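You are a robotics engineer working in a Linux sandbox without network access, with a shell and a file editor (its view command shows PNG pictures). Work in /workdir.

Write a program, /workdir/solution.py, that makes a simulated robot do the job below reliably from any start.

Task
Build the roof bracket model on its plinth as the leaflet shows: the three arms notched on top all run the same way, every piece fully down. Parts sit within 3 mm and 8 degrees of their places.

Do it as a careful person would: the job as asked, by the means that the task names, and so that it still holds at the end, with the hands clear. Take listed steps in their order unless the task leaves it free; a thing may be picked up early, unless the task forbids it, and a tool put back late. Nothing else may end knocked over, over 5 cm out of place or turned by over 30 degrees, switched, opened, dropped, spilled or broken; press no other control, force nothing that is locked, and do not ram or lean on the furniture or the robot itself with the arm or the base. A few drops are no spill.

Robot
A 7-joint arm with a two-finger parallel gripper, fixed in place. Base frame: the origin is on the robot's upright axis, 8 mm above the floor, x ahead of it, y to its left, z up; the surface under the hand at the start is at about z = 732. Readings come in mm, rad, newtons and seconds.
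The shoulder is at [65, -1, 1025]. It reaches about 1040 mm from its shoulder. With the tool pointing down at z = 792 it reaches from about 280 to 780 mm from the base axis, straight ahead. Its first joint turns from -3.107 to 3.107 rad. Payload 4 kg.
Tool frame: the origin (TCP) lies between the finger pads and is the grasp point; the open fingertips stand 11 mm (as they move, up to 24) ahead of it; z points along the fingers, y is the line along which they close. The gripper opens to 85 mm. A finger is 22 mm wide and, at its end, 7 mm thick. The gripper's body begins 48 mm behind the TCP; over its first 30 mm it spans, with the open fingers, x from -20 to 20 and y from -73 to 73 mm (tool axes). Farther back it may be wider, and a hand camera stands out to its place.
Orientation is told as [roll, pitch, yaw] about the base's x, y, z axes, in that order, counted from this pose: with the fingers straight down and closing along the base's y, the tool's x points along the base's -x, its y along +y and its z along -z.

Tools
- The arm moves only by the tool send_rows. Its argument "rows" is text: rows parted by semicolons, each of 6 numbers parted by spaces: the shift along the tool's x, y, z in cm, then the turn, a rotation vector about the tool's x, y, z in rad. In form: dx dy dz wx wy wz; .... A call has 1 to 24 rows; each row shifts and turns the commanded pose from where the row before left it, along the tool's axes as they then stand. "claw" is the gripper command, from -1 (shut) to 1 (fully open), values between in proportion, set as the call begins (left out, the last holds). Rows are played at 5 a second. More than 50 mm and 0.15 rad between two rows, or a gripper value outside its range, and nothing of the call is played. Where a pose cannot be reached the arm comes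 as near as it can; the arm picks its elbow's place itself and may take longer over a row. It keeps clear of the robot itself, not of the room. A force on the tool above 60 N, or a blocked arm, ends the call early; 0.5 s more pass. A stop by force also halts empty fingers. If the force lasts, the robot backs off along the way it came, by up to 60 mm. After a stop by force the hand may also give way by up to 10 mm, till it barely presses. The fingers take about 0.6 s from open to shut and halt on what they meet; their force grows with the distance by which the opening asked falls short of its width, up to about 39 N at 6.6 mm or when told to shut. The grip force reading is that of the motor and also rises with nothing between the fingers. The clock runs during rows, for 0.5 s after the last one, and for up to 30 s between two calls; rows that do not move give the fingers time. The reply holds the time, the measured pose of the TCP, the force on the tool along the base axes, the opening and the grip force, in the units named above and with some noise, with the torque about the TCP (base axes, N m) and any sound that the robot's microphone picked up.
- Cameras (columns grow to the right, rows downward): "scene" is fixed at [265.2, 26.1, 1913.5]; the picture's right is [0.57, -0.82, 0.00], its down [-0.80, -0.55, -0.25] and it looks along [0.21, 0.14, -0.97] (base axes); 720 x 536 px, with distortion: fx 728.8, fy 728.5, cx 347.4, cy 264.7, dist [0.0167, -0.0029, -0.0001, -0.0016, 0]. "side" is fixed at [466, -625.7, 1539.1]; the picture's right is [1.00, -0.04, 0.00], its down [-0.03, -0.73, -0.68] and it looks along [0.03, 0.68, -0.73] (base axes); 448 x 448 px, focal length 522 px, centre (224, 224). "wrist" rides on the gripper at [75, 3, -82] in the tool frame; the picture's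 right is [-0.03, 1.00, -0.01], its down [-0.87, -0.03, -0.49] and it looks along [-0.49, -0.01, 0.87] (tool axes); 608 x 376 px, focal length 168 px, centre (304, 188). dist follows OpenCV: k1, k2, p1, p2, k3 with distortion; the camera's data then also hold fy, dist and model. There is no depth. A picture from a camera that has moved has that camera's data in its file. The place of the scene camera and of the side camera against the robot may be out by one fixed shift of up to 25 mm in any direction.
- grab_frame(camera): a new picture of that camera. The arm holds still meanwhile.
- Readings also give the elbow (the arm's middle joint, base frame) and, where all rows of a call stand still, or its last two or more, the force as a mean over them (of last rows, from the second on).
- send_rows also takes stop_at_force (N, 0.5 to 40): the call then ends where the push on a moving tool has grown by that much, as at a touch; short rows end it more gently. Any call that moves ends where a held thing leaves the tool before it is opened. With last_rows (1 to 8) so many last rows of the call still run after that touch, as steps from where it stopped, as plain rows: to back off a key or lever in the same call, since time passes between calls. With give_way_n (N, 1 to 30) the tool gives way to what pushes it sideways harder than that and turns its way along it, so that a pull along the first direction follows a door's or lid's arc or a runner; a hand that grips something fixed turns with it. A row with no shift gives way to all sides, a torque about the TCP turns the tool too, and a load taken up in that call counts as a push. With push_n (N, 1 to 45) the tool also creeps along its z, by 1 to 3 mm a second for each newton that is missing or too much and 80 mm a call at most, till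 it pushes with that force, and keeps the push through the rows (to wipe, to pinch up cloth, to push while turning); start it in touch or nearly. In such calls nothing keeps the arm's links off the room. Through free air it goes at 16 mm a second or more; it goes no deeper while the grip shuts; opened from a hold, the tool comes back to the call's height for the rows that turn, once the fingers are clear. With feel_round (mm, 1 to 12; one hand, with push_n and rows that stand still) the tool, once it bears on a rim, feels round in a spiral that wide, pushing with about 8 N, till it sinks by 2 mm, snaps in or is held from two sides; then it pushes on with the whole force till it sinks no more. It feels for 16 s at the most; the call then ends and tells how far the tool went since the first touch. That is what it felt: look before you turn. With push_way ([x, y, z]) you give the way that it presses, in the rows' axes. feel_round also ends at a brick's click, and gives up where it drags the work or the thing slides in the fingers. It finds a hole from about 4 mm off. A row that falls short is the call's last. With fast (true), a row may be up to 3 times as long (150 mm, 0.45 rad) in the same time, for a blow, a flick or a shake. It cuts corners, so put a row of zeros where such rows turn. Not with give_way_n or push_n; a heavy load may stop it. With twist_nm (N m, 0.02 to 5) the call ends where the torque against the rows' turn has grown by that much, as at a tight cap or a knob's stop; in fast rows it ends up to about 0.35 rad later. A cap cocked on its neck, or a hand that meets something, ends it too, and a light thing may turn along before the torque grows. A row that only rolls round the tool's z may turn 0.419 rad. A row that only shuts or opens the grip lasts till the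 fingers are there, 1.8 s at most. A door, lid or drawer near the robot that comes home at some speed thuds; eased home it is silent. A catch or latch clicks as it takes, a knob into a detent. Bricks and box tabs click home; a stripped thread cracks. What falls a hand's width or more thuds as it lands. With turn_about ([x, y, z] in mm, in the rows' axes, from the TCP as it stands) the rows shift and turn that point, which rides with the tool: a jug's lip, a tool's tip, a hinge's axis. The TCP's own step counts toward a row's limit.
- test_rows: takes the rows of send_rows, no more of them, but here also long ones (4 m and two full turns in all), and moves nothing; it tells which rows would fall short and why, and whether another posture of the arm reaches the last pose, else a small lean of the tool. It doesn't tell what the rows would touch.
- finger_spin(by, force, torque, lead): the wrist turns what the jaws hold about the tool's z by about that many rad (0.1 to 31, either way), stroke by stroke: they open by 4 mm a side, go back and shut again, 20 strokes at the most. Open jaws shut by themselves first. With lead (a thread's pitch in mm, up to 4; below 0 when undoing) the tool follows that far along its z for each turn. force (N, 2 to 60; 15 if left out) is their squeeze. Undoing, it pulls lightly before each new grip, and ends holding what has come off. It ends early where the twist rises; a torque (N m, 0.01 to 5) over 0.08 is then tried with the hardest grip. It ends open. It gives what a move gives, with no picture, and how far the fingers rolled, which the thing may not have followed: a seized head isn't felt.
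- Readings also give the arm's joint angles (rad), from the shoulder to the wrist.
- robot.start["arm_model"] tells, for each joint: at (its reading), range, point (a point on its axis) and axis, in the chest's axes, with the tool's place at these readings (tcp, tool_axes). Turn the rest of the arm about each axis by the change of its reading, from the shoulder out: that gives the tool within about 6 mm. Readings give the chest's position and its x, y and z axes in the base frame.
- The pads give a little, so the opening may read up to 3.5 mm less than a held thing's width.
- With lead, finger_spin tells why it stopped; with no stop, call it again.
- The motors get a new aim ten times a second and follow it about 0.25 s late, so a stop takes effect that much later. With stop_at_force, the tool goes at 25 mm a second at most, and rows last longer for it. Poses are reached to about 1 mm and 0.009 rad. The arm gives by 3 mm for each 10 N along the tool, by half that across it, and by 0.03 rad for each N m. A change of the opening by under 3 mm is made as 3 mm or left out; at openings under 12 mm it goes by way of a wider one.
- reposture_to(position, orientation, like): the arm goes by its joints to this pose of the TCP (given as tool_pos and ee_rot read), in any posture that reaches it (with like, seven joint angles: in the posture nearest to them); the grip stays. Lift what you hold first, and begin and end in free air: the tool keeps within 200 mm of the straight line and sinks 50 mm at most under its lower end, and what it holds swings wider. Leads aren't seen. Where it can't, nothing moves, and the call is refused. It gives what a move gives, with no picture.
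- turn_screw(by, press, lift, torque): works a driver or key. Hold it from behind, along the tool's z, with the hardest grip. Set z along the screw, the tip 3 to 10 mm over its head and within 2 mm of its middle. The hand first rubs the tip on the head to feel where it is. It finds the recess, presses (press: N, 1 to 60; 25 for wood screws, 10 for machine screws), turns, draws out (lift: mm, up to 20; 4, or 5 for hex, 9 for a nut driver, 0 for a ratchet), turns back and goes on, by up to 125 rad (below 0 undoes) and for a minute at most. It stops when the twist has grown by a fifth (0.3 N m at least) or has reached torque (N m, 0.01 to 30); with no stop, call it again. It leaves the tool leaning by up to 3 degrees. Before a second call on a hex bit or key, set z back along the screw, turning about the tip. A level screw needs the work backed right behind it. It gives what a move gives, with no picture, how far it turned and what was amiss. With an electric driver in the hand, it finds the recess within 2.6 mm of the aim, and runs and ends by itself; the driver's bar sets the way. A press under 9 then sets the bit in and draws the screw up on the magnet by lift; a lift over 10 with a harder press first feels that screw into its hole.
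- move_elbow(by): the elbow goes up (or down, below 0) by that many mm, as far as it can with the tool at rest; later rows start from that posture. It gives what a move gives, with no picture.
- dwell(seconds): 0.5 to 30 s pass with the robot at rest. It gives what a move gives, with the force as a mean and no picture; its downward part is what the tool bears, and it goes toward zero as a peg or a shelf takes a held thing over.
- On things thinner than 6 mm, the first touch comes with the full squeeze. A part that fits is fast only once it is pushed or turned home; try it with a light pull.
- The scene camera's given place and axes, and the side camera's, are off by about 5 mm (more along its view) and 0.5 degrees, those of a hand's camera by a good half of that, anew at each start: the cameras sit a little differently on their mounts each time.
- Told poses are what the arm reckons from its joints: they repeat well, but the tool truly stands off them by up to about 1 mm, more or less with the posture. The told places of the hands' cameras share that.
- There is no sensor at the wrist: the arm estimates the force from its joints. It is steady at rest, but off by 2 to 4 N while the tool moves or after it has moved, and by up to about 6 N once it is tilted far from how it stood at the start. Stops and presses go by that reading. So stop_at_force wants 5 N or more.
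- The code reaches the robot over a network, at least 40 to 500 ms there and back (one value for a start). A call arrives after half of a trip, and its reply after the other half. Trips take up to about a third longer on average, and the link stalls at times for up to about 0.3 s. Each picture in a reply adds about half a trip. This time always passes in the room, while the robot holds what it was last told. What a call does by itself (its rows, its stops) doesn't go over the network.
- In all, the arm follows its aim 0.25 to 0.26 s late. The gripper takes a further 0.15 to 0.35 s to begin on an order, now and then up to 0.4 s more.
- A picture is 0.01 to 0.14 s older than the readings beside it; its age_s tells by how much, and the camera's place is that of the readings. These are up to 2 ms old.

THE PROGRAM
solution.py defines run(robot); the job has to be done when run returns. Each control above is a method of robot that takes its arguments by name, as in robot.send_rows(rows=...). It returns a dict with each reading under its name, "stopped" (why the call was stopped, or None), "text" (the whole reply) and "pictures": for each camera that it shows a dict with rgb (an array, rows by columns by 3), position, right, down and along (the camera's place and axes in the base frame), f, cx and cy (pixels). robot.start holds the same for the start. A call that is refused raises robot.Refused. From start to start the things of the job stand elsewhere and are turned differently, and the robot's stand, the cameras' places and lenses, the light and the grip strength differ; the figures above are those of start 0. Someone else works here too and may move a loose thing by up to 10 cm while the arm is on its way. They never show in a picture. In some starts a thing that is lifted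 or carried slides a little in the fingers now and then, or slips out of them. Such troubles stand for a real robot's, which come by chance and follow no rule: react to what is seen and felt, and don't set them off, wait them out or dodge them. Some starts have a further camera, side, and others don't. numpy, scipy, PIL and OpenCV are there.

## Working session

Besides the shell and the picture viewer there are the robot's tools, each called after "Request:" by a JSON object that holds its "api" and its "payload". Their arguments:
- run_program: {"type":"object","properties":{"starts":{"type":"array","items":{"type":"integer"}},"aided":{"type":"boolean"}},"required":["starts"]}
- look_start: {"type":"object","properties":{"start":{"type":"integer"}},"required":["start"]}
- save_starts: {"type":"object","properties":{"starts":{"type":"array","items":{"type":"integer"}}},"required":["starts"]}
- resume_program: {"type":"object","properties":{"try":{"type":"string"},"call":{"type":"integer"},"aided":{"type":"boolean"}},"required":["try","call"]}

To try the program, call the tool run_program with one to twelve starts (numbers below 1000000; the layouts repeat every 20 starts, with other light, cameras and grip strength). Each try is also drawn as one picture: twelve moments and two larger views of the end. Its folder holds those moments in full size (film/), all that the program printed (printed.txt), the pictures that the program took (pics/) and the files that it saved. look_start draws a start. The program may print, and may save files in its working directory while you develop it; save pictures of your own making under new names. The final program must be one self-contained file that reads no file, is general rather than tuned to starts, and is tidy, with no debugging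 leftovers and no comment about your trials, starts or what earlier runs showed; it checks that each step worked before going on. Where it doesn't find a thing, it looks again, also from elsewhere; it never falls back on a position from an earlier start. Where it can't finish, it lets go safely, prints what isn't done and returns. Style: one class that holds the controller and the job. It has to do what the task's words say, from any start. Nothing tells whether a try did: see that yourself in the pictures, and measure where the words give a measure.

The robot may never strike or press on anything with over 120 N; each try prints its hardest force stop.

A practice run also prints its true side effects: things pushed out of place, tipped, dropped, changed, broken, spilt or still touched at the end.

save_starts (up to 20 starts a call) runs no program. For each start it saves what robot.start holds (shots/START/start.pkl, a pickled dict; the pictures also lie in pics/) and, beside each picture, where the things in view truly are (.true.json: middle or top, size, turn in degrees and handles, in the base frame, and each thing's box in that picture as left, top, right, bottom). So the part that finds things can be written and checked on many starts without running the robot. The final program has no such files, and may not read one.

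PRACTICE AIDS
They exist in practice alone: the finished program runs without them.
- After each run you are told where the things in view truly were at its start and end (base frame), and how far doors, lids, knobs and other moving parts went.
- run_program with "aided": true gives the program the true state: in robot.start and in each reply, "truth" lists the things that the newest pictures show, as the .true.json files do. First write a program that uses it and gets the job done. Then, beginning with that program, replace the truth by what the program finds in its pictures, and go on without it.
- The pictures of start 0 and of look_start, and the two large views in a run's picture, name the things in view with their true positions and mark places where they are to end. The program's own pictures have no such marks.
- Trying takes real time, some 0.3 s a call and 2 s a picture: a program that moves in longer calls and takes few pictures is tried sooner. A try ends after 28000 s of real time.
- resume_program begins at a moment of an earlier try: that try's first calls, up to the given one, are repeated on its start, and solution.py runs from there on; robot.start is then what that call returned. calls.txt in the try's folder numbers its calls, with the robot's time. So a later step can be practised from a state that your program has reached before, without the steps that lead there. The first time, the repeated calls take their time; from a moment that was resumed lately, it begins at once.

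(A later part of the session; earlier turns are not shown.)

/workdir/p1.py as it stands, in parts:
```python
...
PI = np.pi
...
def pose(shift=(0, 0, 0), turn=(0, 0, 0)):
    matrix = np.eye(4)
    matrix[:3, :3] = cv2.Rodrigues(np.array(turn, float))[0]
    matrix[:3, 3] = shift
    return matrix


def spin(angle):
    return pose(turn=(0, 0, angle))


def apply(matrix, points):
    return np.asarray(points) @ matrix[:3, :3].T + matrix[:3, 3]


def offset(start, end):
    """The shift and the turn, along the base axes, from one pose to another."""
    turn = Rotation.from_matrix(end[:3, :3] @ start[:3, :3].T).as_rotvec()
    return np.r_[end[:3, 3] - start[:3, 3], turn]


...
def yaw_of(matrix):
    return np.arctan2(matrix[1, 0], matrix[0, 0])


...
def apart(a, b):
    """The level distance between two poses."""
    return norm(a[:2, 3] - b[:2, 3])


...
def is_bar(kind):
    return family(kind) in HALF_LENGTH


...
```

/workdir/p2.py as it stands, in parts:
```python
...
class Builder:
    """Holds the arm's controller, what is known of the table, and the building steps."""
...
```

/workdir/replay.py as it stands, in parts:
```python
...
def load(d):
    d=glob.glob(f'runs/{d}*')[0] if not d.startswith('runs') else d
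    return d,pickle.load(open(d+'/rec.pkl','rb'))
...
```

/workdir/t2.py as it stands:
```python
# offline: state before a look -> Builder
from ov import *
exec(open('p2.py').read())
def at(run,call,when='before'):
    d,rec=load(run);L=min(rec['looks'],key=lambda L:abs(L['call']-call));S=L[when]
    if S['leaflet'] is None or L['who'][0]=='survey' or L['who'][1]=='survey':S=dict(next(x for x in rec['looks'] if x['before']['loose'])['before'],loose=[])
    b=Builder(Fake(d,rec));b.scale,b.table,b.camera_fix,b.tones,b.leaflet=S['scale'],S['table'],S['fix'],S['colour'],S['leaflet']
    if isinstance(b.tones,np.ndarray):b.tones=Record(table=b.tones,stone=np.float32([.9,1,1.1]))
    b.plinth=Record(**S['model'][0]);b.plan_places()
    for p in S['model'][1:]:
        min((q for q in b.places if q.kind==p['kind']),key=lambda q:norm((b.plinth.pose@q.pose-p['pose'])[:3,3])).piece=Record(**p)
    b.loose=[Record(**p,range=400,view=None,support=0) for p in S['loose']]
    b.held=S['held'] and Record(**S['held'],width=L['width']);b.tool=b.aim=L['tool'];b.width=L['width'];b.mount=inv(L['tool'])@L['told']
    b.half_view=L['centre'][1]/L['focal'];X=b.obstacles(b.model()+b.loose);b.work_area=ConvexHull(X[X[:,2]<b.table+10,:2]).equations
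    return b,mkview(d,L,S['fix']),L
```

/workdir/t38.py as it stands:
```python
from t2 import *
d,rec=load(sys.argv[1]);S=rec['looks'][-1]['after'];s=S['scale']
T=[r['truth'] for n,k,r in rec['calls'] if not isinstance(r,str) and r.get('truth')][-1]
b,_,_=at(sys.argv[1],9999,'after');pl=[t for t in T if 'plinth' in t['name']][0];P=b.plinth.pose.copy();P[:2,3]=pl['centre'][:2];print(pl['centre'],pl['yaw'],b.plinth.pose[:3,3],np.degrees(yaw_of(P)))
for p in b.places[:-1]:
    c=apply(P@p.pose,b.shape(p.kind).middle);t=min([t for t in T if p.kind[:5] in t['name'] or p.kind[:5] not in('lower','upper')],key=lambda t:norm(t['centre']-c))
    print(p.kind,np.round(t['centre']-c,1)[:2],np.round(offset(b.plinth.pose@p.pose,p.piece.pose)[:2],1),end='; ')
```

Request:
{"api": "run_program", "payload": {"starts": [46,124,138,34,43,48,47,51,52,54], "aided": true}}

```text
start 46: the program ran to its end; ended at 767 s after 546 calls; force stops 0; side effects: none; picture: runs/029_start46/film.png
truly, at the start (base frame, mm): stone plinth middle [420.0, 359.0, 771.0], turned 27.0 degrees; model column middle [450.0, 251.0, 782.0], turned -19.0 degrees; large cap block middle [841.0, -9.0, 766.0], turned -131.0 degrees; lower short arm middle [373.0, 168.0, 767.0], turned 12.0 degrees; upper short arm middle [335.0, 495.0, 767.0], turned -5.0 degrees; small bearing block middle [341.0, 647.0, 760.0], turned -17.0 degrees; small bearing block middle [223.0, 302.0, 760.0], turned 59.0 degrees; small bearing block middle [533.0, 461.0, 760.0], turned 166.0 degrees; small bearing block middle [221.0, 653.0, 760.0], turned -166.0 degrees; lower long arm middle [564.0, 189.0, 767.0], turned -146.0 degrees; upper long arm middle [717.0, 158.0, 767.0], turned -145.0 degrees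; small bearing block middle [457.0, 44.0, 760.0], turned 156.0 degrees; small bearing block middle [821.0, -85.0, 760.0], turned 69.0 degrees; small bearing block middle [708.0, 246.0, 760.0], turned -69.0 degrees; small bearing block middle [557.0, 357.0, 760.0], turned -123.0 degrees; lower roof beam middle [104.0, 474.0, 764.0], turned 146.0 degrees
truly, at the end (base frame, mm): stone plinth middle [420.0, 359.0, 771.0], turned 27.0 degrees; model column middle [419.0, 359.0, 815.0], turned -63.0 degrees; large cap block middle [420.0, 359.0, 855.0], turned -63.0 degrees; lower short arm middle [419.0, 359.0, 877.0], turned 27.0 degrees; upper short arm middle [420.0, 359.0, 877.0], turned 117.0 degrees; small bearing block middle [442.0, 315.0, 899.0], turned 118.0 degrees; small bearing block middle [397.0, 402.0, 899.0], turned 117.0 degrees; small bearing block middle [376.0, 336.0, 899.0], turned 28.0 degrees; small bearing block middle [383.0, 431.0, 940.0], turned -63.0 degrees; lower long arm middle [420.0, 359.0, 918.0], turned -152.0 degrees; upper long arm middle [420.0, 359.0, 918.0], turned -63.0 degrees; small bearing block middle [348.0, 321.0, 940.0], turned -152.0 degrees; small bearing block middle [457.0, 286.0, 940.0], turned 117.0 degrees; small bearing block middle [492.0, 397.0, 940.0], turned -152.0 degrees; small bearing block middle [463.0, 381.0, 899.0], turned -152.0 degrees; lower roof beam middle [419.0, 359.0, 957.0], turned 28.0 degrees
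The model is built.

start 124: the program ran to its end; ended at 1042 s after 670 calls; force stops 0; side effects: none; picture: runs/029_start124/film.png
truly, at the start (base frame, mm): stone plinth middle [419.0, 259.0, 758.0], turned -61.0 degrees; model column middle [200.0, 459.0, 769.0], turned 125.0 degrees; large cap block middle [191.0, 625.0, 754.0], turned 98.0 degrees; lower short arm middle [262.0, 302.0, 755.0], turned 37.0 degrees; upper short arm middle [311.0, 139.0, 755.0], turned 94.0 degrees; small bearing block middle [89.0, 413.0, 749.0], turned 126.0 degrees; small bearing block middle [356.0, 540.0, 749.0], turned -61.0 degrees; small bearing block middle [150.0, 325.0, 749.0], turned -86.0 degrees; small bearing block middle [460.0, 3.0, 749.0], turned 127.0 degrees; lower long arm middle [504.0, 102.0, 755.0], turned 151.0 degrees; upper long arm middle [630.0, -300.0, 755.0], turned -59.0 degrees; small bearing block middle [627.0, 174.0, 749.0], turned 121.0 degrees; small bearing block middle [652.0, 34.0, 749.0], turned 116.0 degrees; small bearing block middle [566.0, 194.0, 749.0], turned 174.0 degrees; small bearing block middle [704.0, -41.0, 749.0], turned -66.0 degrees; lower roof beam middle [317.0, 456.0, 752.0], turned -56.0 degrees
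truly, at the end (base frame, mm): stone plinth middle [419.0, 259.0, 758.0], turned -61.0 degrees; model column middle [419.0, 259.0, 800.0], turned 119.0 degrees; large cap block middle [419.0, 259.0, 836.0], turned 29.0 degrees; lower short arm middle [420.0, 258.0, 856.0], turned 29.0 degrees; upper short arm middle [419.0, 259.0, 856.0], turned 119.0 degrees; small bearing block middle [383.0, 325.0, 916.0], turned 119.0 degrees; small bearing block middle [486.0, 295.0, 916.0], turned -151.0 degrees; small bearing block middle [442.0, 219.0, 877.0], turned -61.0 degrees; small bearing block middle [398.0, 298.0, 877.0], turned -61.0 degrees; lower long arm middle [420.0, 258.0, 895.0], turned -151.0 degrees; upper long arm middle [420.0, 258.0, 895.0], turned 119.0 degrees; small bearing block middle [380.0, 236.0, 877.0], turned -151.0 degrees; small bearing block middle [353.0, 222.0, 916.0], turned -151.0 degrees; small bearing block middle [460.0, 280.0, 877.0], turned -151.0 degrees; small bearing block middle [457.0, 193.0, 916.0], turned -61.0 degrees; lower roof beam middle [420.0, 259.0, 931.0], turned -151.0 degrees
Setback: the upper long slipped out of the fingers.
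The model is built.

start 138: the program ran to its end; ended at 1006 s after 559 calls; force stops 0; side effects: none; picture: runs/029_start138/film.png
truly, at the start (base frame, mm): stone plinth middle [487.0, 320.0, 768.0], turned 137.0 degrees; model column middle [268.0, 480.0, 779.0], turned 12.0 degrees; large cap block middle [441.0, 208.0, 763.0], turned -130.0 degrees; lower short arm middle [751.0, 303.0, 764.0], turned -131.0 degrees; upper short arm middle [774.0, 193.0, 764.0], turned 49.0 degrees; small bearing block middle [353.0, 663.0, 758.0], turned -24.0 degrees; small bearing block middle [369.0, 273.0, 758.0], turned 35.0 degrees; small bearing block middle [153.0, 513.0, 758.0], turned 59.0 degrees; small bearing block middle [526.0, 494.0, 758.0], turned 85.0 degrees; lower long arm middle [726.0, 89.0, 764.0], turned 20.0 degrees; upper long arm middle [333.0, 388.0, 764.0], turned -173.0 degrees; small bearing block middle [591.0, 60.0, 758.0], turned 55.0 degrees; small bearing block middle [591.0, 270.0, 758.0], turned 28.0 degrees; small bearing block middle [796.0, 44.0, 758.0], turned -7.0 degrees; small bearing block middle [899.0, 126.0, 758.0], turned 95.0 degrees; lower roof beam middle [210.0, 675.0, 761.0], turned 107.0 degrees
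truly, at the end (base frame, mm): stone plinth middle [487.0, 320.0, 768.0], turned 137.0 degrees; model column middle [487.0, 320.0, 809.0], turned -43.0 degrees; large cap block middle [488.0, 320.0, 846.0], turned -42.0 degrees; lower short arm middle [488.0, 320.0, 867.0], turned -132.0 degrees; upper short arm middle [488.0, 320.0, 867.0], turned -42.0 degrees; small bearing block middle [540.0, 376.0, 927.0], turned 47.0 degrees; small bearing block middle [522.0, 288.0, 887.0], turned -42.0 degrees; small bearing block middle [436.0, 263.0, 927.0], turned 47.0 degrees; small bearing block middle [457.0, 286.0, 888.0], turned 48.0 degrees; lower long arm middle [488.0, 320.0, 906.0], turned 47.0 degrees; upper long arm middle [488.0, 320.0, 906.0], turned 138.0 degrees; small bearing block middle [454.0, 351.0, 888.0], turned -42.0 degrees; small bearing block middle [519.0, 354.0, 888.0], turned 47.0 degrees; small bearing block middle [545.0, 268.0, 927.0], turned -43.0 degrees; small bearing block middle [432.0, 372.0, 927.0], turned -43.0 degrees; lower roof beam middle [488.0, 320.0, 942.0], turned 47.0 degrees
The model is built.

start 34: the program ran to its end; ended at 766 s after 535 calls; force stops 0; side effects: none; picture: runs/029_start34/film.png
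truly, at the start (base frame, mm): stone plinth middle [548.0, 208.0, 765.0], turned 129.0 degrees; model column middle [272.0, 297.0, 776.0], turned 157.0 degrees; large cap block middle [869.0, 95.0, 760.0], turned -25.0 degrees; lower short arm middle [188.0, 461.0, 761.0], turned 110.0 degrees; upper short arm middle [352.0, 342.0, 761.0], turned 97.0 degrees; small bearing block middle [506.0, 657.0, 755.0], turned -114.0 degrees; small bearing block middle [340.0, 484.0, 755.0], turned -156.0 degrees; small bearing block middle [157.0, 640.0, 755.0], turned 44.0 degrees; small bearing block middle [365.0, 536.0, 755.0], turned 152.0 degrees; lower long arm middle [286.0, 668.0, 761.0], turned 156.0 degrees; upper long arm middle [498.0, 465.0, 761.0], turned 106.0 degrees; small bearing block middle [395.0, 19.0, 755.0], turned -19.0 degrees; small bearing block middle [799.0, -56.0, 755.0], turned 74.0 degrees; small bearing block middle [371.0, 95.0, 755.0], turned -71.0 degrees; small bearing block middle [629.0, -111.0, 755.0], turned -137.0 degrees; lower roof beam middle [547.0, 74.0, 758.0], turned 20.0 degrees
truly, at the end (base frame, mm): stone plinth middle [548.0, 208.0, 765.0], turned 129.0 degrees; model column middle [548.0, 208.0, 808.0], turned 129.0 degrees; large cap block middle [549.0, 208.0, 846.0], turned 39.0 degrees; lower short arm middle [549.0, 208.0, 868.0], turned 39.0 degrees; upper short arm middle [549.0, 207.0, 868.0], turned -51.0 degrees; small bearing block middle [600.0, 145.0, 930.0], turned 129.0 degrees; small bearing block middle [519.0, 244.0, 889.0], turned 129.0 degrees; small bearing block middle [499.0, 269.0, 930.0], turned -51.0 degrees; small bearing block middle [488.0, 157.0, 930.0], turned -141.0 degrees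; lower long arm middle [550.0, 207.0, 908.0], turned 39.0 degrees; upper long arm middle [550.0, 207.0, 908.0], turned -51.0 degrees; small bearing block middle [513.0, 177.0, 889.0], turned 39.0 degrees; small bearing block middle [611.0, 257.0, 930.0], turned 39.0 degrees; small bearing block middle [586.0, 237.0, 889.0], turned 39.0 degrees; small bearing block middle [579.0, 170.0, 889.0], turned 129.0 degrees; lower roof beam middle [549.0, 207.0, 946.0], turned 39.0 degrees
The model is built.

start 43: the program ran to its end; ended at 808 s after 503 calls; force stops 0; side effects: none; picture: runs/029_start43/film.png
truly, at the start (base frame, mm): stone plinth middle [541.0, 25.0, 772.0], turned -165.0 degrees; model column middle [526.0, 170.0, 784.0], turned 37.0 degrees; large cap block middle [691.0, 15.0, 766.0], turned -131.0 degrees; lower short arm middle [681.0, 197.0, 768.0], turned -85.0 degrees; upper short arm middle [661.0, -133.0, 768.0], turned 168.0 degrees; small bearing block middle [344.0, 329.0, 761.0], turned -125.0 degrees; small bearing block middle [326.0, 463.0, 761.0], turned 1.0 degrees; small bearing block middle [586.0, 198.0, 761.0], turned 36.0 degrees; small bearing block middle [421.0, 231.0, 761.0], turned -39.0 degrees; lower long arm middle [545.0, 376.0, 768.0], turned -97.0 degrees; upper long arm middle [637.0, -414.0, 768.0], turned -59.0 degrees; small bearing block middle [581.0, -167.0, 761.0], turned -114.0 degrees; small bearing block middle [662.0, -238.0, 761.0], turned -98.0 degrees; small bearing block middle [540.0, -238.0, 761.0], turned 153.0 degrees; small bearing block middle [400.0, -239.0, 761.0], turned -11.0 degrees; lower roof beam middle [367.0, 0.0, 764.0], turned 101.0 degrees
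truly, at the end (base frame, mm): stone plinth middle [541.0, 25.0, 772.0], turned -165.0 degrees; model column middle [542.0, 25.0, 819.0], turned 14.0 degrees; large cap block middle [542.0, 25.0, 860.0], turned -75.0 degrees; lower short arm middle [542.0, 25.0, 883.0], turned -165.0 degrees; upper short arm middle [542.0, 25.0, 883.0], turned 105.0 degrees; small bearing block middle [563.0, -58.0, 950.0], turned 105.0 degrees; small bearing block middle [519.0, 107.0, 950.0], turned -75.0 degrees; small bearing block middle [592.0, 38.0, 906.0], turned 15.0 degrees; small bearing block middle [555.0, -25.0, 906.0], turned -75.0 degrees; lower long arm middle [541.0, 25.0, 927.0], turned -165.0 degrees; upper long arm middle [541.0, 25.0, 927.0], turned -75.0 degrees; small bearing block middle [493.0, 12.0, 906.0], turned -165.0 degrees; small bearing block middle [624.0, 47.0, 950.0], turned 15.0 degrees; small bearing block middle [528.0, 75.0, 906.0], turned 105.0 degrees; small bearing block middle [458.0, 3.0, 950.0], turned 15.0 degrees; lower roof beam middle [541.0, 25.0, 967.0], turned -165.0 degrees
The model is built.

start 48: the program ran to its end; ended at 785 s after 504 calls; force stops 0; side effects: none; picture: runs/029_start48/film.png
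truly, at the start (base frame, mm): stone plinth middle [382.0, 365.0, 760.0], turned -68.0 degrees; model column middle [315.0, 188.0, 771.0], turned -177.0 degrees; large cap block middle [385.0, 213.0, 756.0], turned 26.0 degrees; lower short arm middle [508.0, 461.0, 757.0], turned -78.0 degrees; upper short arm middle [634.0, 78.0, 757.0], turned 139.0 degrees; small bearing block middle [172.0, 502.0, 751.0], turned 165.0 degrees; small bearing block middle [476.0, 575.0, 751.0], turned 105.0 degrees; small bearing block middle [99.0, 645.0, 751.0], turned 165.0 degrees; small bearing block middle [356.0, 600.0, 751.0], turned 118.0 degrees; lower long arm middle [417.0, 36.0, 757.0], turned -46.0 degrees; upper long arm middle [137.0, 722.0, 757.0], turned -79.0 degrees; small bearing block middle [518.0, -4.0, 751.0], turned -82.0 degrees; small bearing block middle [612.0, 325.0, 751.0], turned -168.0 degrees; small bearing block middle [517.0, 242.0, 751.0], turned -44.0 degrees; small bearing block middle [467.0, 279.0, 751.0], turned -95.0 degrees; lower roof beam middle [800.0, 163.0, 754.0], turned 91.0 degrees
truly, at the end (base frame, mm): stone plinth middle [382.0, 365.0, 760.0], turned -68.0 degrees; model column middle [382.0, 365.0, 801.0], turned -158.0 degrees; large cap block middle [382.0, 365.0, 837.0], turned 22.0 degrees; lower short arm middle [383.0, 365.0, 858.0], turned -158.0 degrees; upper short arm middle [383.0, 365.0, 858.0], turned -68.0 degrees; small bearing block middle [313.0, 336.0, 916.0], turned 23.0 degrees; small bearing block middle [365.0, 407.0, 878.0], turned 112.0 degrees; small bearing block middle [411.0, 296.0, 916.0], turned 112.0 degrees; small bearing block middle [452.0, 393.0, 916.0], turned 22.0 degrees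; lower long arm middle [382.0, 365.0, 896.0], turned 22.0 degrees; upper long arm middle [382.0, 365.0, 896.0], turned -68.0 degrees; small bearing block middle [354.0, 435.0, 916.0], turned 112.0 degrees; small bearing block middle [399.0, 323.0, 878.0], turned -68.0 degrees; small bearing block middle [341.0, 348.0, 878.0], turned 22.0 degrees; small bearing block middle [424.0, 382.0, 878.0], turned 22.0 degrees; lower roof beam middle [383.0, 365.0, 931.0], turned 22.0 degrees
The model is built.

start 47: the program ran to its end; ended at 835 s after 532 calls; force stops 0; side effects: none; picture: runs/029_start47/film.png
truly, at the start (base frame, mm): stone plinth middle [591.0, 250.0, 763.0], turned -45.0 degrees; model column middle [303.0, 164.0, 775.0], turned -143.0 degrees; large cap block middle [803.0, -42.0, 758.0], turned -82.0 degrees; lower short arm middle [704.0, 83.0, 759.0], turned -50.0 degrees; upper short arm middle [271.0, 606.0, 759.0], turned -19.0 degrees; small bearing block middle [461.0, 211.0, 753.0], turned 158.0 degrees; small bearing block middle [433.0, 367.0, 753.0], turned 40.0 degrees; small bearing block middle [190.0, 313.0, 753.0], turned -19.0 degrees; small bearing block middle [635.0, 514.0, 753.0], turned 106.0 degrees; lower long arm middle [631.0, -33.0, 759.0], turned -179.0 degrees; upper long arm middle [542.0, 93.0, 759.0], turned -6.0 degrees; small bearing block middle [566.0, -221.0, 753.0], turned -37.0 degrees; small bearing block middle [518.0, 386.0, 753.0], turned 99.0 degrees; small bearing block middle [750.0, -229.0, 753.0], turned -142.0 degrees; small bearing block middle [747.0, 119.0, 753.0], turned 30.0 degrees; lower roof beam middle [308.0, 310.0, 756.0], turned 111.0 degrees
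truly, at the end (base frame, mm): stone plinth middle [591.0, 250.0, 763.0], turned -45.0 degrees; model column middle [591.0, 249.0, 809.0], turned -135.0 degrees; large cap block middle [590.0, 249.0, 850.0], turned -45.0 degrees; lower short arm middle [589.0, 249.0, 873.0], turned 45.0 degrees; upper short arm middle [589.0, 250.0, 873.0], turned -45.0 degrees; small bearing block middle [625.0, 285.0, 896.0], turned 45.0 degrees; small bearing block middle [625.0, 214.0, 896.0], turned -45.0 degrees; small bearing block middle [648.0, 190.0, 939.0], turned -45.0 degrees; small bearing block middle [529.0, 190.0, 939.0], turned 45.0 degrees; lower long arm middle [589.0, 249.0, 916.0], turned -135.0 degrees; upper long arm middle [588.0, 250.0, 916.0], turned -45.0 degrees; small bearing block middle [529.0, 310.0, 939.0], turned -45.0 degrees; small bearing block middle [553.0, 213.0, 896.0], turned 45.0 degrees; small bearing block middle [648.0, 310.0, 939.0], turned -135.0 degrees; small bearing block middle [553.0, 285.0, 896.0], turned -45.0 degrees; lower roof beam middle [588.0, 250.0, 956.0], turned 45.0 degrees
The model is built.

start 51: the program ran to its end; ended at 1261 s after 698 calls; force stops 0; side effects: none; picture: runs/029_start51/film.png
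truly, at the start (base frame, mm): stone plinth middle [530.0, 271.0, 758.0], turned -53.0 degrees; model column middle [439.0, 98.0, 770.0], turned -2.0 degrees; large cap block middle [109.0, 545.0, 753.0], turned 50.0 degrees; lower short arm middle [348.0, 485.0, 754.0], turned -155.0 degrees; upper short arm middle [609.0, 167.0, 754.0], turned 65.0 degrees; small bearing block middle [180.0, 337.0, 748.0], turned 42.0 degrees; small bearing block middle [456.0, 550.0, 748.0], turned -129.0 degrees; small bearing block middle [498.0, -66.0, 748.0], turned 168.0 degrees; small bearing block middle [256.0, 402.0, 748.0], turned 173.0 degrees; lower long arm middle [209.0, 682.0, 754.0], turned -6.0 degrees; upper long arm middle [374.0, 167.0, 754.0], turned 17.0 degrees; small bearing block middle [593.0, -173.0, 748.0], turned 121.0 degrees; small bearing block middle [646.0, 123.0, 748.0], turned -135.0 degrees; small bearing block middle [545.0, 55.0, 748.0], turned 20.0 degrees; small bearing block middle [698.0, 186.0, 748.0], turned 15.0 degrees; lower roof beam middle [640.0, -6.0, 751.0], turned -131.0 degrees
truly, at the end (base frame, mm): stone plinth middle [530.0, 271.0, 758.0], turned -53.0 degrees; model column middle [529.0, 271.0, 802.0], turned 128.0 degrees; large cap block middle [530.0, 271.0, 841.0], turned 37.0 degrees; lower short arm middle [530.0, 272.0, 863.0], turned -143.0 degrees; upper short arm middle [530.0, 271.0, 863.0], turned -53.0 degrees; small bearing block middle [578.0, 207.0, 927.0], turned -53.0 degrees; small bearing block middle [500.0, 310.0, 885.0], turned 127.0 degrees; small bearing block middle [464.0, 223.0, 927.0], turned -143.0 degrees; small bearing block middle [594.0, 321.0, 927.0], turned -143.0 degrees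; lower long arm middle [529.0, 272.0, 905.0], turned 37.0 degrees; upper long arm middle [529.0, 272.0, 905.0], turned 127.0 degrees; small bearing block middle [481.0, 336.0, 927.0], turned -53.0 degrees; small bearing block middle [569.0, 302.0, 885.0], turned -143.0 degrees; small bearing block middle [560.0, 233.0, 885.0], turned -53.0 degrees; small bearing block middle [491.0, 242.0, 885.0], turned 37.0 degrees; lower roof beam middle [529.0, 272.0, 943.0], turned -143.0 degrees
Setback: the column does not go down.
Setback: the block slipped out of the fingers.
The model is built.

start 52: the program ran to its end; ended at 870 s after 577 calls; force stops 0; side effects: none; picture: runs/029_start52/film.png
truly, at the start (base frame, mm): stone plinth middle [545.0, 251.0, 769.0], turned 149.0 degrees; model column middle [348.0, 265.0, 782.0], turned 88.0 degrees; large cap block middle [457.0, -260.0, 764.0], turned -83.0 degrees; lower short arm middle [263.0, 639.0, 766.0], turned -143.0 degrees; upper short arm middle [554.0, 74.0, 766.0], turned 42.0 degrees; small bearing block middle [214.0, 524.0, 759.0], turned -153.0 degrees; small bearing block middle [380.0, 699.0, 759.0], turned -22.0 degrees; small bearing block middle [393.0, 560.0, 759.0], turned 93.0 degrees; small bearing block middle [608.0, 403.0, 759.0], turned -46.0 degrees; lower long arm middle [707.0, -282.0, 766.0], turned -110.0 degrees; upper long arm middle [375.0, 72.0, 766.0], turned -44.0 degrees; small bearing block middle [630.0, -84.0, 759.0], turned -180.0 degrees; small bearing block middle [352.0, -54.0, 759.0], turned 37.0 degrees; small bearing block middle [282.0, -54.0, 759.0], turned -76.0 degrees; small bearing block middle [351.0, -352.0, 759.0], turned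 163.0 degrees; lower roof beam middle [323.0, 372.0, 762.0], turned 177.0 degrees
truly, at the end (base frame, mm): stone plinth middle [545.0, 251.0, 769.0], turned 149.0 degrees; model column middle [545.0, 251.0, 816.0], turned 62.0 degrees; large cap block middle [545.0, 251.0, 858.0], turned -30.0 degrees; lower short arm middle [545.0, 252.0, 881.0], turned -120.0 degrees; upper short arm middle [545.0, 251.0, 881.0], turned -30.0 degrees; small bearing block middle [589.0, 326.0, 948.0], turned -120.0 degrees; small bearing block middle [619.0, 208.0, 948.0], turned -31.0 degrees; small bearing block middle [589.0, 226.0, 904.0], turned -30.0 degrees; small bearing block middle [571.0, 296.0, 904.0], turned 60.0 degrees; lower long arm middle [545.0, 251.0, 925.0], turned 60.0 degrees; upper long arm middle [545.0, 251.0, 925.0], turned -30.0 degrees; small bearing block middle [520.0, 207.0, 904.0], turned -120.0 degrees; small bearing block middle [500.0, 277.0, 904.0], turned -30.0 degrees; small bearing block middle [502.0, 177.0, 948.0], turned 60.0 degrees; small bearing block middle [471.0, 295.0, 948.0], turned 149.0 degrees; lower roof beam middle [545.0, 251.0, 965.0], turned -120.0 degrees
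Setback: the block can't be lined up as it is held.
The model is built.

start 54: the program ran to its end; ended at 749 s after 531 calls; force stops 0; side effects: none; picture: runs/029_start54/film.png
truly, at the start (base frame, mm): stone plinth middle [548.0, 208.0, 765.0], turned 129.0 degrees; model column middle [272.0, 297.0, 776.0], turned 157.0 degrees; large cap block middle [869.0, 95.0, 760.0], turned -25.0 degrees; lower short arm middle [188.0, 461.0, 761.0], turned 110.0 degrees; upper short arm middle [352.0, 342.0, 761.0], turned 97.0 degrees; small bearing block middle [506.0, 657.0, 755.0], turned -114.0 degrees; small bearing block middle [340.0, 484.0, 755.0], turned -156.0 degrees; small bearing block middle [157.0, 640.0, 755.0], turned 44.0 degrees; small bearing block middle [365.0, 536.0, 755.0], turned 152.0 degrees; lower long arm middle [286.0, 668.0, 761.0], turned 156.0 degrees; upper long arm middle [498.0, 465.0, 761.0], turned 106.0 degrees; small bearing block middle [395.0, 19.0, 755.0], turned -19.0 degrees; small bearing block middle [799.0, -56.0, 755.0], turned 74.0 degrees; small bearing block middle [371.0, 95.0, 755.0], turned -71.0 degrees; small bearing block middle [629.0, -111.0, 755.0], turned -137.0 degrees; lower roof beam middle [547.0, 74.0, 758.0], turned 20.0 degrees
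truly, at the end (base frame, mm): stone plinth middle [548.0, 208.0, 765.0], turned 129.0 degrees; model column middle [547.0, 208.0, 808.0], turned 129.0 degrees; large cap block middle [547.0, 209.0, 846.0], turned 39.0 degrees; lower short arm middle [548.0, 209.0, 868.0], turned 39.0 degrees; upper short arm middle [547.0, 209.0, 868.0], turned -51.0 degrees; small bearing block middle [598.0, 147.0, 930.0], turned 129.0 degrees; small bearing block middle [517.0, 246.0, 889.0], turned 129.0 degrees; small bearing block middle [497.0, 270.0, 930.0], turned -51.0 degrees; small bearing block middle [486.0, 159.0, 930.0], turned -141.0 degrees; lower long arm middle [548.0, 208.0, 908.0], turned 39.0 degrees; upper long arm middle [548.0, 209.0, 908.0], turned -51.0 degrees; small bearing block middle [511.0, 179.0, 889.0], turned 39.0 degrees; small bearing block middle [609.0, 259.0, 930.0], turned 39.0 degrees; small bearing block middle [585.0, 239.0, 889.0], turned 39.0 degrees; small bearing block middle [577.0, 172.0, 889.0], turned 129.0 degrees; lower roof beam middle [547.0, 209.0, 946.0], turned 39.0 degrees
The model is built.
```

```bash
cd /workdir && cp p1.py p1_029.py; cp p2.py p2_029.py; python3 score.py 029 | cut -c1-200; python3 t38.py 029_start47; echo; grep "cal \|bearers\|inspected\|at release" runs/029_start47/log.txt | sed 's/nominal z [0-9.]*//; s/ [0-9]*s\]/]/' | cut -c1-150 | head -24
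```

```text
029_start34 t766 c535 n16 OK  xy 2.4(block) z 1.1 yaw 0.0(column) tilt 0 top 1.5/0.2 | CATCH2 shift_piece 1  
029_start43 t808 c503 n16 OK  xy 1.7(block) z 1.0 yaw 0.8(column) tilt 0 top 0.3/0.2 | not picked1  
029_start46 t767 c546 n16 OK  xy 0.9(block) z 1.1 yaw 0.6(block) tilt 0 top 0.4/0.1 | square_block1 shift_piece 2  
029_start47 t835 c532 n16 OK  xy 2.5(lower beam) z 1.8 yaw 0.0(upper short) tilt 0 top 1.1/0.2 | not picked1 shift_piece 1  
029_start48 t784 c504 n16 OK  xy 0.9(block) z -0.6 yaw 0.6(block) tilt 0 top 1.0/0.1 | shift_piece 1  
029_start51 t1261 c698 n16 OK  xy 1.6(block) z 1.3 yaw 1.0(column) tilt 0 top 0.4/0.2 | SLID1 CATCH3 not picked2 shift_piece 4 search4 fallen1 slips1 ['column does not go down']
029_start52 t870 c577 n16 OK  xy 1.8(block) z 1.6 yaw 2.9(column) tilt 0 top 0.8/0.1 | SLID1 CATCH4 shift_piece 1  ["block can't be lined up as it is held"]
029_start54 t749 c531 n16 OK  xy 1.2(block) z -0.7 yaw 0.2(block) tilt 0 top 0.2/0.2 | not picked1 shift_piece 1 search1  
029_start124 t1042 c670 n16 OK  xy 1.6(block) z -0.8 yaw 0.1(upper short) tilt 0 top 0.6/0.3 | not picked1 shift_piece 6 search4 slips1 
029_start138 t1006 c559 n16 OK  xy 1.4(block) z 1.7 yaw 0.6(block) tilt 0 top 1.0/0.2 | shift_piece 3  
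[591.0, 250.0, 763.0] -45.0 [589.38124198 249.42690744 741.02357493] 45.02580684138432
column [-0. -1.] [ 0.2 -0.4]; cap [-1. -1.] [-0.2 -0.4]; lower short [-2. -1.] [-1.2 -0.6]; upper short [-2. -0.] [-0.6  0.2]; block [-1.7 -0.7] [-0.5  0.1]; block [-2.3 -0.7] [-1.5  0.4]; block [-2.3 -1.3] [-1.4 -1. ]; block [-1.7 -0.3] [-0.6  0.1]; lower long [-2. -1.] [-1.8  0.3]; upper long [-3. -0.] [-1.9  0.8]; block [-2.4  0.5] [-1.4 -0. ]; block [-2.5  0.6] [-2.1  1.1]; block [-2.6 -0.5] [-2.6 -0.1]; block [-2.5 -0.6] [-1.4  0.3]; lower beam [-3. -0.] [-2.9 -1.6]; 
[19]  cal 1 (588.8,251.4,741.8 y44.8 t0.0) scale 1.05 fix [0.00 0.00 -0.01 | -0.06 0.09 0.04] T[stone plint [-2.2, 1.4, 0.3] y-0.2 t0]
[19]  cal 8 (589.9,250.0,741.0 y44.9 t0.0) scale 1.05 fix [0.49 1.90 1.94 | 0.05 0.18 -0.12] T[stone plint [-1.1, 0.0, -0.5] y-0.1 t0]
[38]  cal 15 (589.3,249.6,741.1 y44.9 t0.0) scale 1.05 fix [-1.08 1.11 2.18 | -0.10 0.22 -0.03] T[stone plint [-1.7, -0.4, -0.3] y-0.1 t0]
[53]   bearers [-0.16 -0.19 -0.19 | -0.00 0.00 0.13]
[57]   bearers [0.10 -0.01 0.07 | -0.00 0.00 -0.01]
[61]  at release [0.82 -0.51 33.84 | -0.13 0.04 0.18] T[model colum [-0.7, 0.7, -0.5] y-0.8 t0]
[65]  inspected [-0.14 -0.02 0.04 | -0.00 0.00 0.76]  T[model colum [-1.7, 0.3, -0.7] y-0.2 t0]
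[83]   bearers [-0.02 -0.36 0.09 | -0.00 -0.00 0.17]
[87]   bearers [0.00 -0.01 0.02 | -0.00 -0.00 0.12]
[91]  at release [0.22 -0.75 91.80 | 0.11 0.05 -0.05] T[large cap b [-0.9, 1.0, -0.5] y-0.0 t0]
[95]  inspected [-0.80 -0.62 0.23 | -0.00 0.00 -0.17]  T[large cap b [-1.7, 0.4, -0.6] y-0.1 t0]
[110]   bearers [-0.05 0.01 -0.21 | -0.00 0.00 0.00]
[114]   bearers [0.07 0.04 0.09 | -0.00 0.00 0.15]
[118]  at release [-0.27 0.65 113.34 | 0.16 -0.22 -179.95] T[lower short [-1.3, 0.7, -1.2] y0.1 t1]
[122]  inspected [-0.81 0.22 0.41 | -0.00 0.00 -0.10]  T[lower short [-1.3, 0.0, -0.7] y-0.1 t0]
[137]   bearers [0.26 0.46 0.66 | -0.00 0.00 0.10] [-0.01 -0.00 0.55 | 0.00 0.00 -0.18]
[141]   bearers [0.13 -0.07 -0.17 | -0.00 0.00 -0.08] [-0.11 0.01 -0.33 | -0.00 0.00 -0.08]
[145]  at release [0.65 0.10 112.98 | 0.01 0.01 90.20] T[lower short [-0.2, -0.0, -0.6] y0.2 t0]
[149]  inspected [0.76 -0.41 0.21 | 0.00 -0.00 0.15]  T[lower short [-0.9, 0.3, -0.9] y0.2 t0]
[167]   bearers [0.30 0.55 0.54 | -0.00 -0.00 0.44] [0.37 0.16 0.61 | 0.00 0.00 0.01]
[171]   bearers [0.18 -0.02 0.03 | -0.00 -0.00 0.03] [0.01 -0.07 0.14 | 0.00 0.00 -0.01]
[176]  at release [50.93 0.60 148.27 | -0.00 -0.25 0.17] T[small beari [-0.1, 0.8, -0.4] y0.2 t1]
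[180]  inspected [-0.65 0.92 0.12 | -0.00 0.00 0.11]  T[small beari [-2.1, 0.3, -1.6] y-0.9 t0]
[195]   bearers [-0.41 -0.37 0.70 | 0.00 0.00 0.09] [-0.33 1.22 -0.23 | -0.00 0.00 0.03]
```

```bash
cd /workdir && cat > t39.py <<'E'
# per placement, base frame: seat-nominal, release-seat, inspected-release
from t2 import *
import glob
np.set_printoptions(precision=1,suppress=True,linewidth=200)
ALL=[]
for d in sorted(sum([glob.glob(f'runs/{p}*') for p in sys.argv[2:]],[])):
    _,rec=load(d);rows=[]
    for i,L in enumerate(rec['looks']):
        if L['who'][-2:]==['put_on','inspect'] and len(L['after']['model'])==len(L['before']['model']):
            S=L['before'];P=S['model'][0]['pose'];s=S['scale'];prev=rec['looks'][i-1]
            old=[p['pose'] for p in prev['before']['model']];kind=prev['before']['held']['kind']
            j=max([j for j,p in enumerate(S['model']) if p['kind']==kind],key=lambda j:min([apart(S['model'][j]['pose'],p['pose'])+abs(S['model'][j]['pose'][2,3]-p['pose'][2,3]) for p in prev['before']['model'] if p['kind']==kind]+[99]))
            seat=S['model'][j]['pose'];ins=L['after']['model'][j]['pose']
            r=rec['calls'][L['call']-5][2];tool=pose(r['tool_pos'],Rotation.from_euler('xyz',r['ee_rot']).as_rotvec())@Builder.TOOL_ZERO;rel=tool@prev['before']['held']['grip']
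            nom=min([apply(P@spin(k*PI/2),(o*s,0,0)) for k in range(4) for o in (0,48,80)],key=lambda x:norm((x-seat[:3,3])[:2]))
            rows.append(np.r_[(seat[:3,3]-nom)[:2],offset(seat,rel)[:2],offset(rel,ins)[:2],offset(rel,ins)[:3]@tool[:3,:2],kind=='block',is_bar(kind)])
    R=np.array(rows)
    if len(R)<10:continue
    ALL.append(R)
    if sys.argv[1]=='1':print(R.T[:6])
    else:print(d[6:8]+d[14:],R[:,:8].mean(0),end='; ')
A=np.vstack(ALL);np.set_printoptions(precision=2)
for n,m in (('blocks',A[:,8]>0),('bars',A[:,9]>0)):
    print('\n',n,A[m,2:8].mean(0),A[m,2:8].std(0),'slope',np.polyfit(A[m,:2].ravel(),(A[m,2:4]+A[m,4:6]).ravel(),1)[0])
pickle.dump(ALL,open('/tmp/all.pkl','wb'))
E
python3 t39.py 1 029_start47 029_start34; python3 t39.py 0 029
```

```text
[[-0.  -0.2  0.9  0.6  0.5  1.5  2.   1.4  1.1  1.1  1.4  1.4  2.1  1.8  1.6  1.6]
 [ 0.  -0.4 -0.2  0.1 -0.3 -0.5 -0.5 -0.5 -0.5  0.1 -1.  -0.8 -0.8 -0.9 -1.3 -1.1]
 [-0.7  0.1 -1.   0.   0.3 -0.3 -0.6 -0.2 -0.3 -0.4 -0.  -0.5 -0.2 -0.3 -0.6 -0.6]
 [-0.1  0.5  0.6 -0.4  0.3 -0.4  0.2  1.   1.3 -0.9  0.2 -0.1  0.2  0.6  0.6  0.9]
 [ 0.5  0.8  0.9  0.3  0.2  0.3  0.2  0.5  0.8  0.6  0.3  1.2 -0.1 -0.5  1.3  0.3]
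 [-0.2 -0.2 -0.4 -0.9 -0.   0.3 -0.2 -0.6 -0.3 -0.3 -0.5  0.1 -0.8 -0.7  0.  -0.6]]
[[ 0.   0.2 -0.2 -0.6 -0.9 -0.9 -0.2 -0.6 -0.9 -0.3 -2.3 -0.5 -1.5 -1.6 -1.8 -1.3]
 [ 0.  -0.4 -1.  -0.3  0.3 -0.5  0.4  0.2 -0.4 -0.7 -1.  -0.4  0.5  0.2  0.1 -0.1]
 [ 0.9  0.5 -0.5  1.   0.8  0.6  1.1 -0.2  0.9  0.9  0.7  0.2  0.6  0.7  0.1  0.8]
 [ 0.2 -0.   1.3  0.9  0.5  0.3 -0.6  0.7  0.4  0.4 -0.4 -0.1 -0.2 -0.2  0.2  0.3]
 [-1.  -0.8 -0.1 -0.6 -1.  -1.2 -1.2 -0.5 -1.2 -1.4 -0.5 -1.2 -1.6 -1.3 -0.3 -0.6]
 [-0.3 -0.6 -0.7  0.3 -0.6 -1.   0.7 -0.3 -1.2  0.8  0.   1.   1.1 -0.1 -0.8 -0.1]]

 blocks [ 0.17  0.12 -0.41 -0.11 -0.5   0.16] [0.5  0.42 0.78 0.6  0.93 0.44] slope 0.10938286885877815

 bars [ 0.01  0.45 -0.   -0.33 -0.16  0.37] [0.68 0.61 0.81 0.52 0.86 0.32] slope -0.0778695812642016
29124 [ 0.2 -0.5 -0.1  0.2  0.  -0.3 -0.5  0.2]; 29138 [ 0.5  0.  -0.3 -0.   0.2 -0.1 -0.  -0.1]; 2934 [ 1.2 -0.5 -0.3  0.3  0.5 -0.3  0.4  0.4]; 2943 [ 0.3 -0.2 -0.1  0.1 -0.2 -0.  -0.1  0.2]; 2946 [-0.2 -0.2  0.3  0.2 -0.3 -0.  -0.3 -0.3]; 2947 [-0.8 -0.2  0.6  0.2 -0.9 -0.1 -1.1  0.1]; 2948 [ 0.4  0.1 -0.1 -0.1 -0.2  0.1  0.1 -0.1]; 2951 [-0.1  0.2  0.1  0.  -0.3 -0.  -0.5 -0.3]; 2952 [ 0.4  0.3  0.  -0.2 -0.   0.2  0.1 -0.1]; 2954 [-0.1  0.3  0.2 -0.2 -0.4  0.4 -0.5 -0.4]; 
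 blocks [ 0.03  0.04 -0.32  0.03 -0.36 -0.05] [0.41 0.45 0.58 0.65 0.85 0.42] slope -0.11492694194380647

 bars [-0.    0.07  0.04 -0.08 -0.1   0.02] [0.59 0.52 0.56 0.48 0.59 0.42] slope -0.34031757008078944
```

```bash
cd /workdir && python3 - <<'E'
s=open('t39.py').read()
s=s.replace("kind=='block',is_bar(kind)])","kind=='block',is_bar(kind),yaw_of(tool),np.mean([offset(rel,min([p['pose'] for p in M['after']['model'] if p['kind']==kind] or [ins],key=lambda Q:norm(offset(ins,Q)[:3])))[:2] for M in rec['looks'][i:i+40] if M['who'][-1]=='line_up'] or [offset(rel,ins)[:2]],axis=0)])")
open('t39.py','w').write(s)
E
python3 t39.py 0 025 027 028 029 | tail -3; cat > t40.py <<'E'
import pickle,numpy as np
ALL=pickle.load(open('/tmp/all.pkl','rb'))
rot=lambda a:np.array([[np.cos(a),-np.sin(a)],[np.sin(a),np.cos(a)]])
for frame in (0,1):
  for k0 in (1,3,6,1e9):
    res=[];pp=[]
    for R in ALL:
        if len(R)!=16 or abs(R[:,11:13]).max()>4:continue
        acc=np.zeros(2)
        for i,r in enumerate(R):
            Q=rot(r[10]*frame);p=Q@acc/(i+k0);res.append(r[11:13]-p);pp.append(np.c_[p,r[11:13]]);acc+=np.clip(Q.T@r[4:6],-1.5,1.5)
    pp=np.vstack(pp);print(frame,k0,len(res),np.sqrt(np.mean(np.square(res),0)).round(2),'slope',(pp[:,0]@pp[:,1]/(pp[:,0]@pp[:,0])).round(2))
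E
python3 t40.py
```

```text
 blocks [ 0.05  0.01 -0.37  0.02 -0.5  -0.08] [0.42 0.42 0.6  0.66 0.85 0.42] slope -0.04926177317853116

 bars [ 0.07  0.03  0.03 -0.02 -0.09  0.01] [0.5  0.5  0.48 0.48 0.54 0.39] slope -0.2295164110304772
0 1 592 [0.55 0.55] slope 0.9
0 3 592 [0.55 0.55] slope 1.11
0 6 592 [0.56 0.55] slope 1.38
0 1000000000.0 592 [0.61 0.56] slope 77860387.97
1 1 592 [0.55 0.51] slope 0.96
1 3 592 [0.55 0.51] slope 1.18
1 6 592 [0.56 0.52] slope 1.47
1 1000000000.0 592 [0.61 0.56] slope 82975771.62
```

```bash
cd /workdir && cat >> t40.py <<'E'
np.set_printoptions(precision=2,suppress=True,linewidth=150)
M=[]
for R in ALL:
    if len(R)!=16 or abs(R[:,11:13]).max()>4:continue
    F=np.array([np.r_[rot(r[10]).T@r[4:6],rot(r[10]).T@r[11:13]] for r in R]);M.append([F[R[:,8]>0].mean(0),F[R[:,9]>0].mean(0),F[:2].mean(0)])
M=np.array(M);print('mean insp xy, final xy for blocks/bars/first\n',M.mean(0),'\nsd\n',M.std(0))
for ax in (0,1):print(np.corrcoef(np.c_[M[:,:,ax],M[:,:,2+ax]].T))
E
python3 t40.py | tail -21
```

```text
1 1000000000.0 592 [0.61 0.56] slope 82975771.62
mean insp xy, final xy for blocks/bars/first
 [[-0.44  0.09 -0.35  0.1 ]
 [-0.08  0.01 -0.15  0.  ]
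 [-0.1   0.04 -0.04 -0.02]] 
sd
 [[0.42 0.19 0.38 0.17]
 [0.33 0.25 0.37 0.23]
 [0.39 0.26 0.36 0.29]]
[[1.   0.58 0.53 0.96 0.57 0.48]
 [0.58 1.   0.57 0.61 0.85 0.53]
 [0.53 0.57 1.   0.5  0.71 0.76]
 [0.96 0.61 0.5  1.   0.57 0.49]
 [0.57 0.85 0.71 0.57 1.   0.66]
 [0.48 0.53 0.76 0.49 0.66 1.  ]]
[[1.   0.57 0.59 0.72 0.35 0.39]
 [0.57 1.   0.56 0.31 0.76 0.46]
 [0.59 0.56 1.   0.41 0.42 0.82]
 [0.72 0.31 0.41 1.   0.37 0.33]
 [0.35 0.76 0.42 0.37 1.   0.49]
 [0.39 0.46 0.82 0.33 0.49 1.  ]]
```

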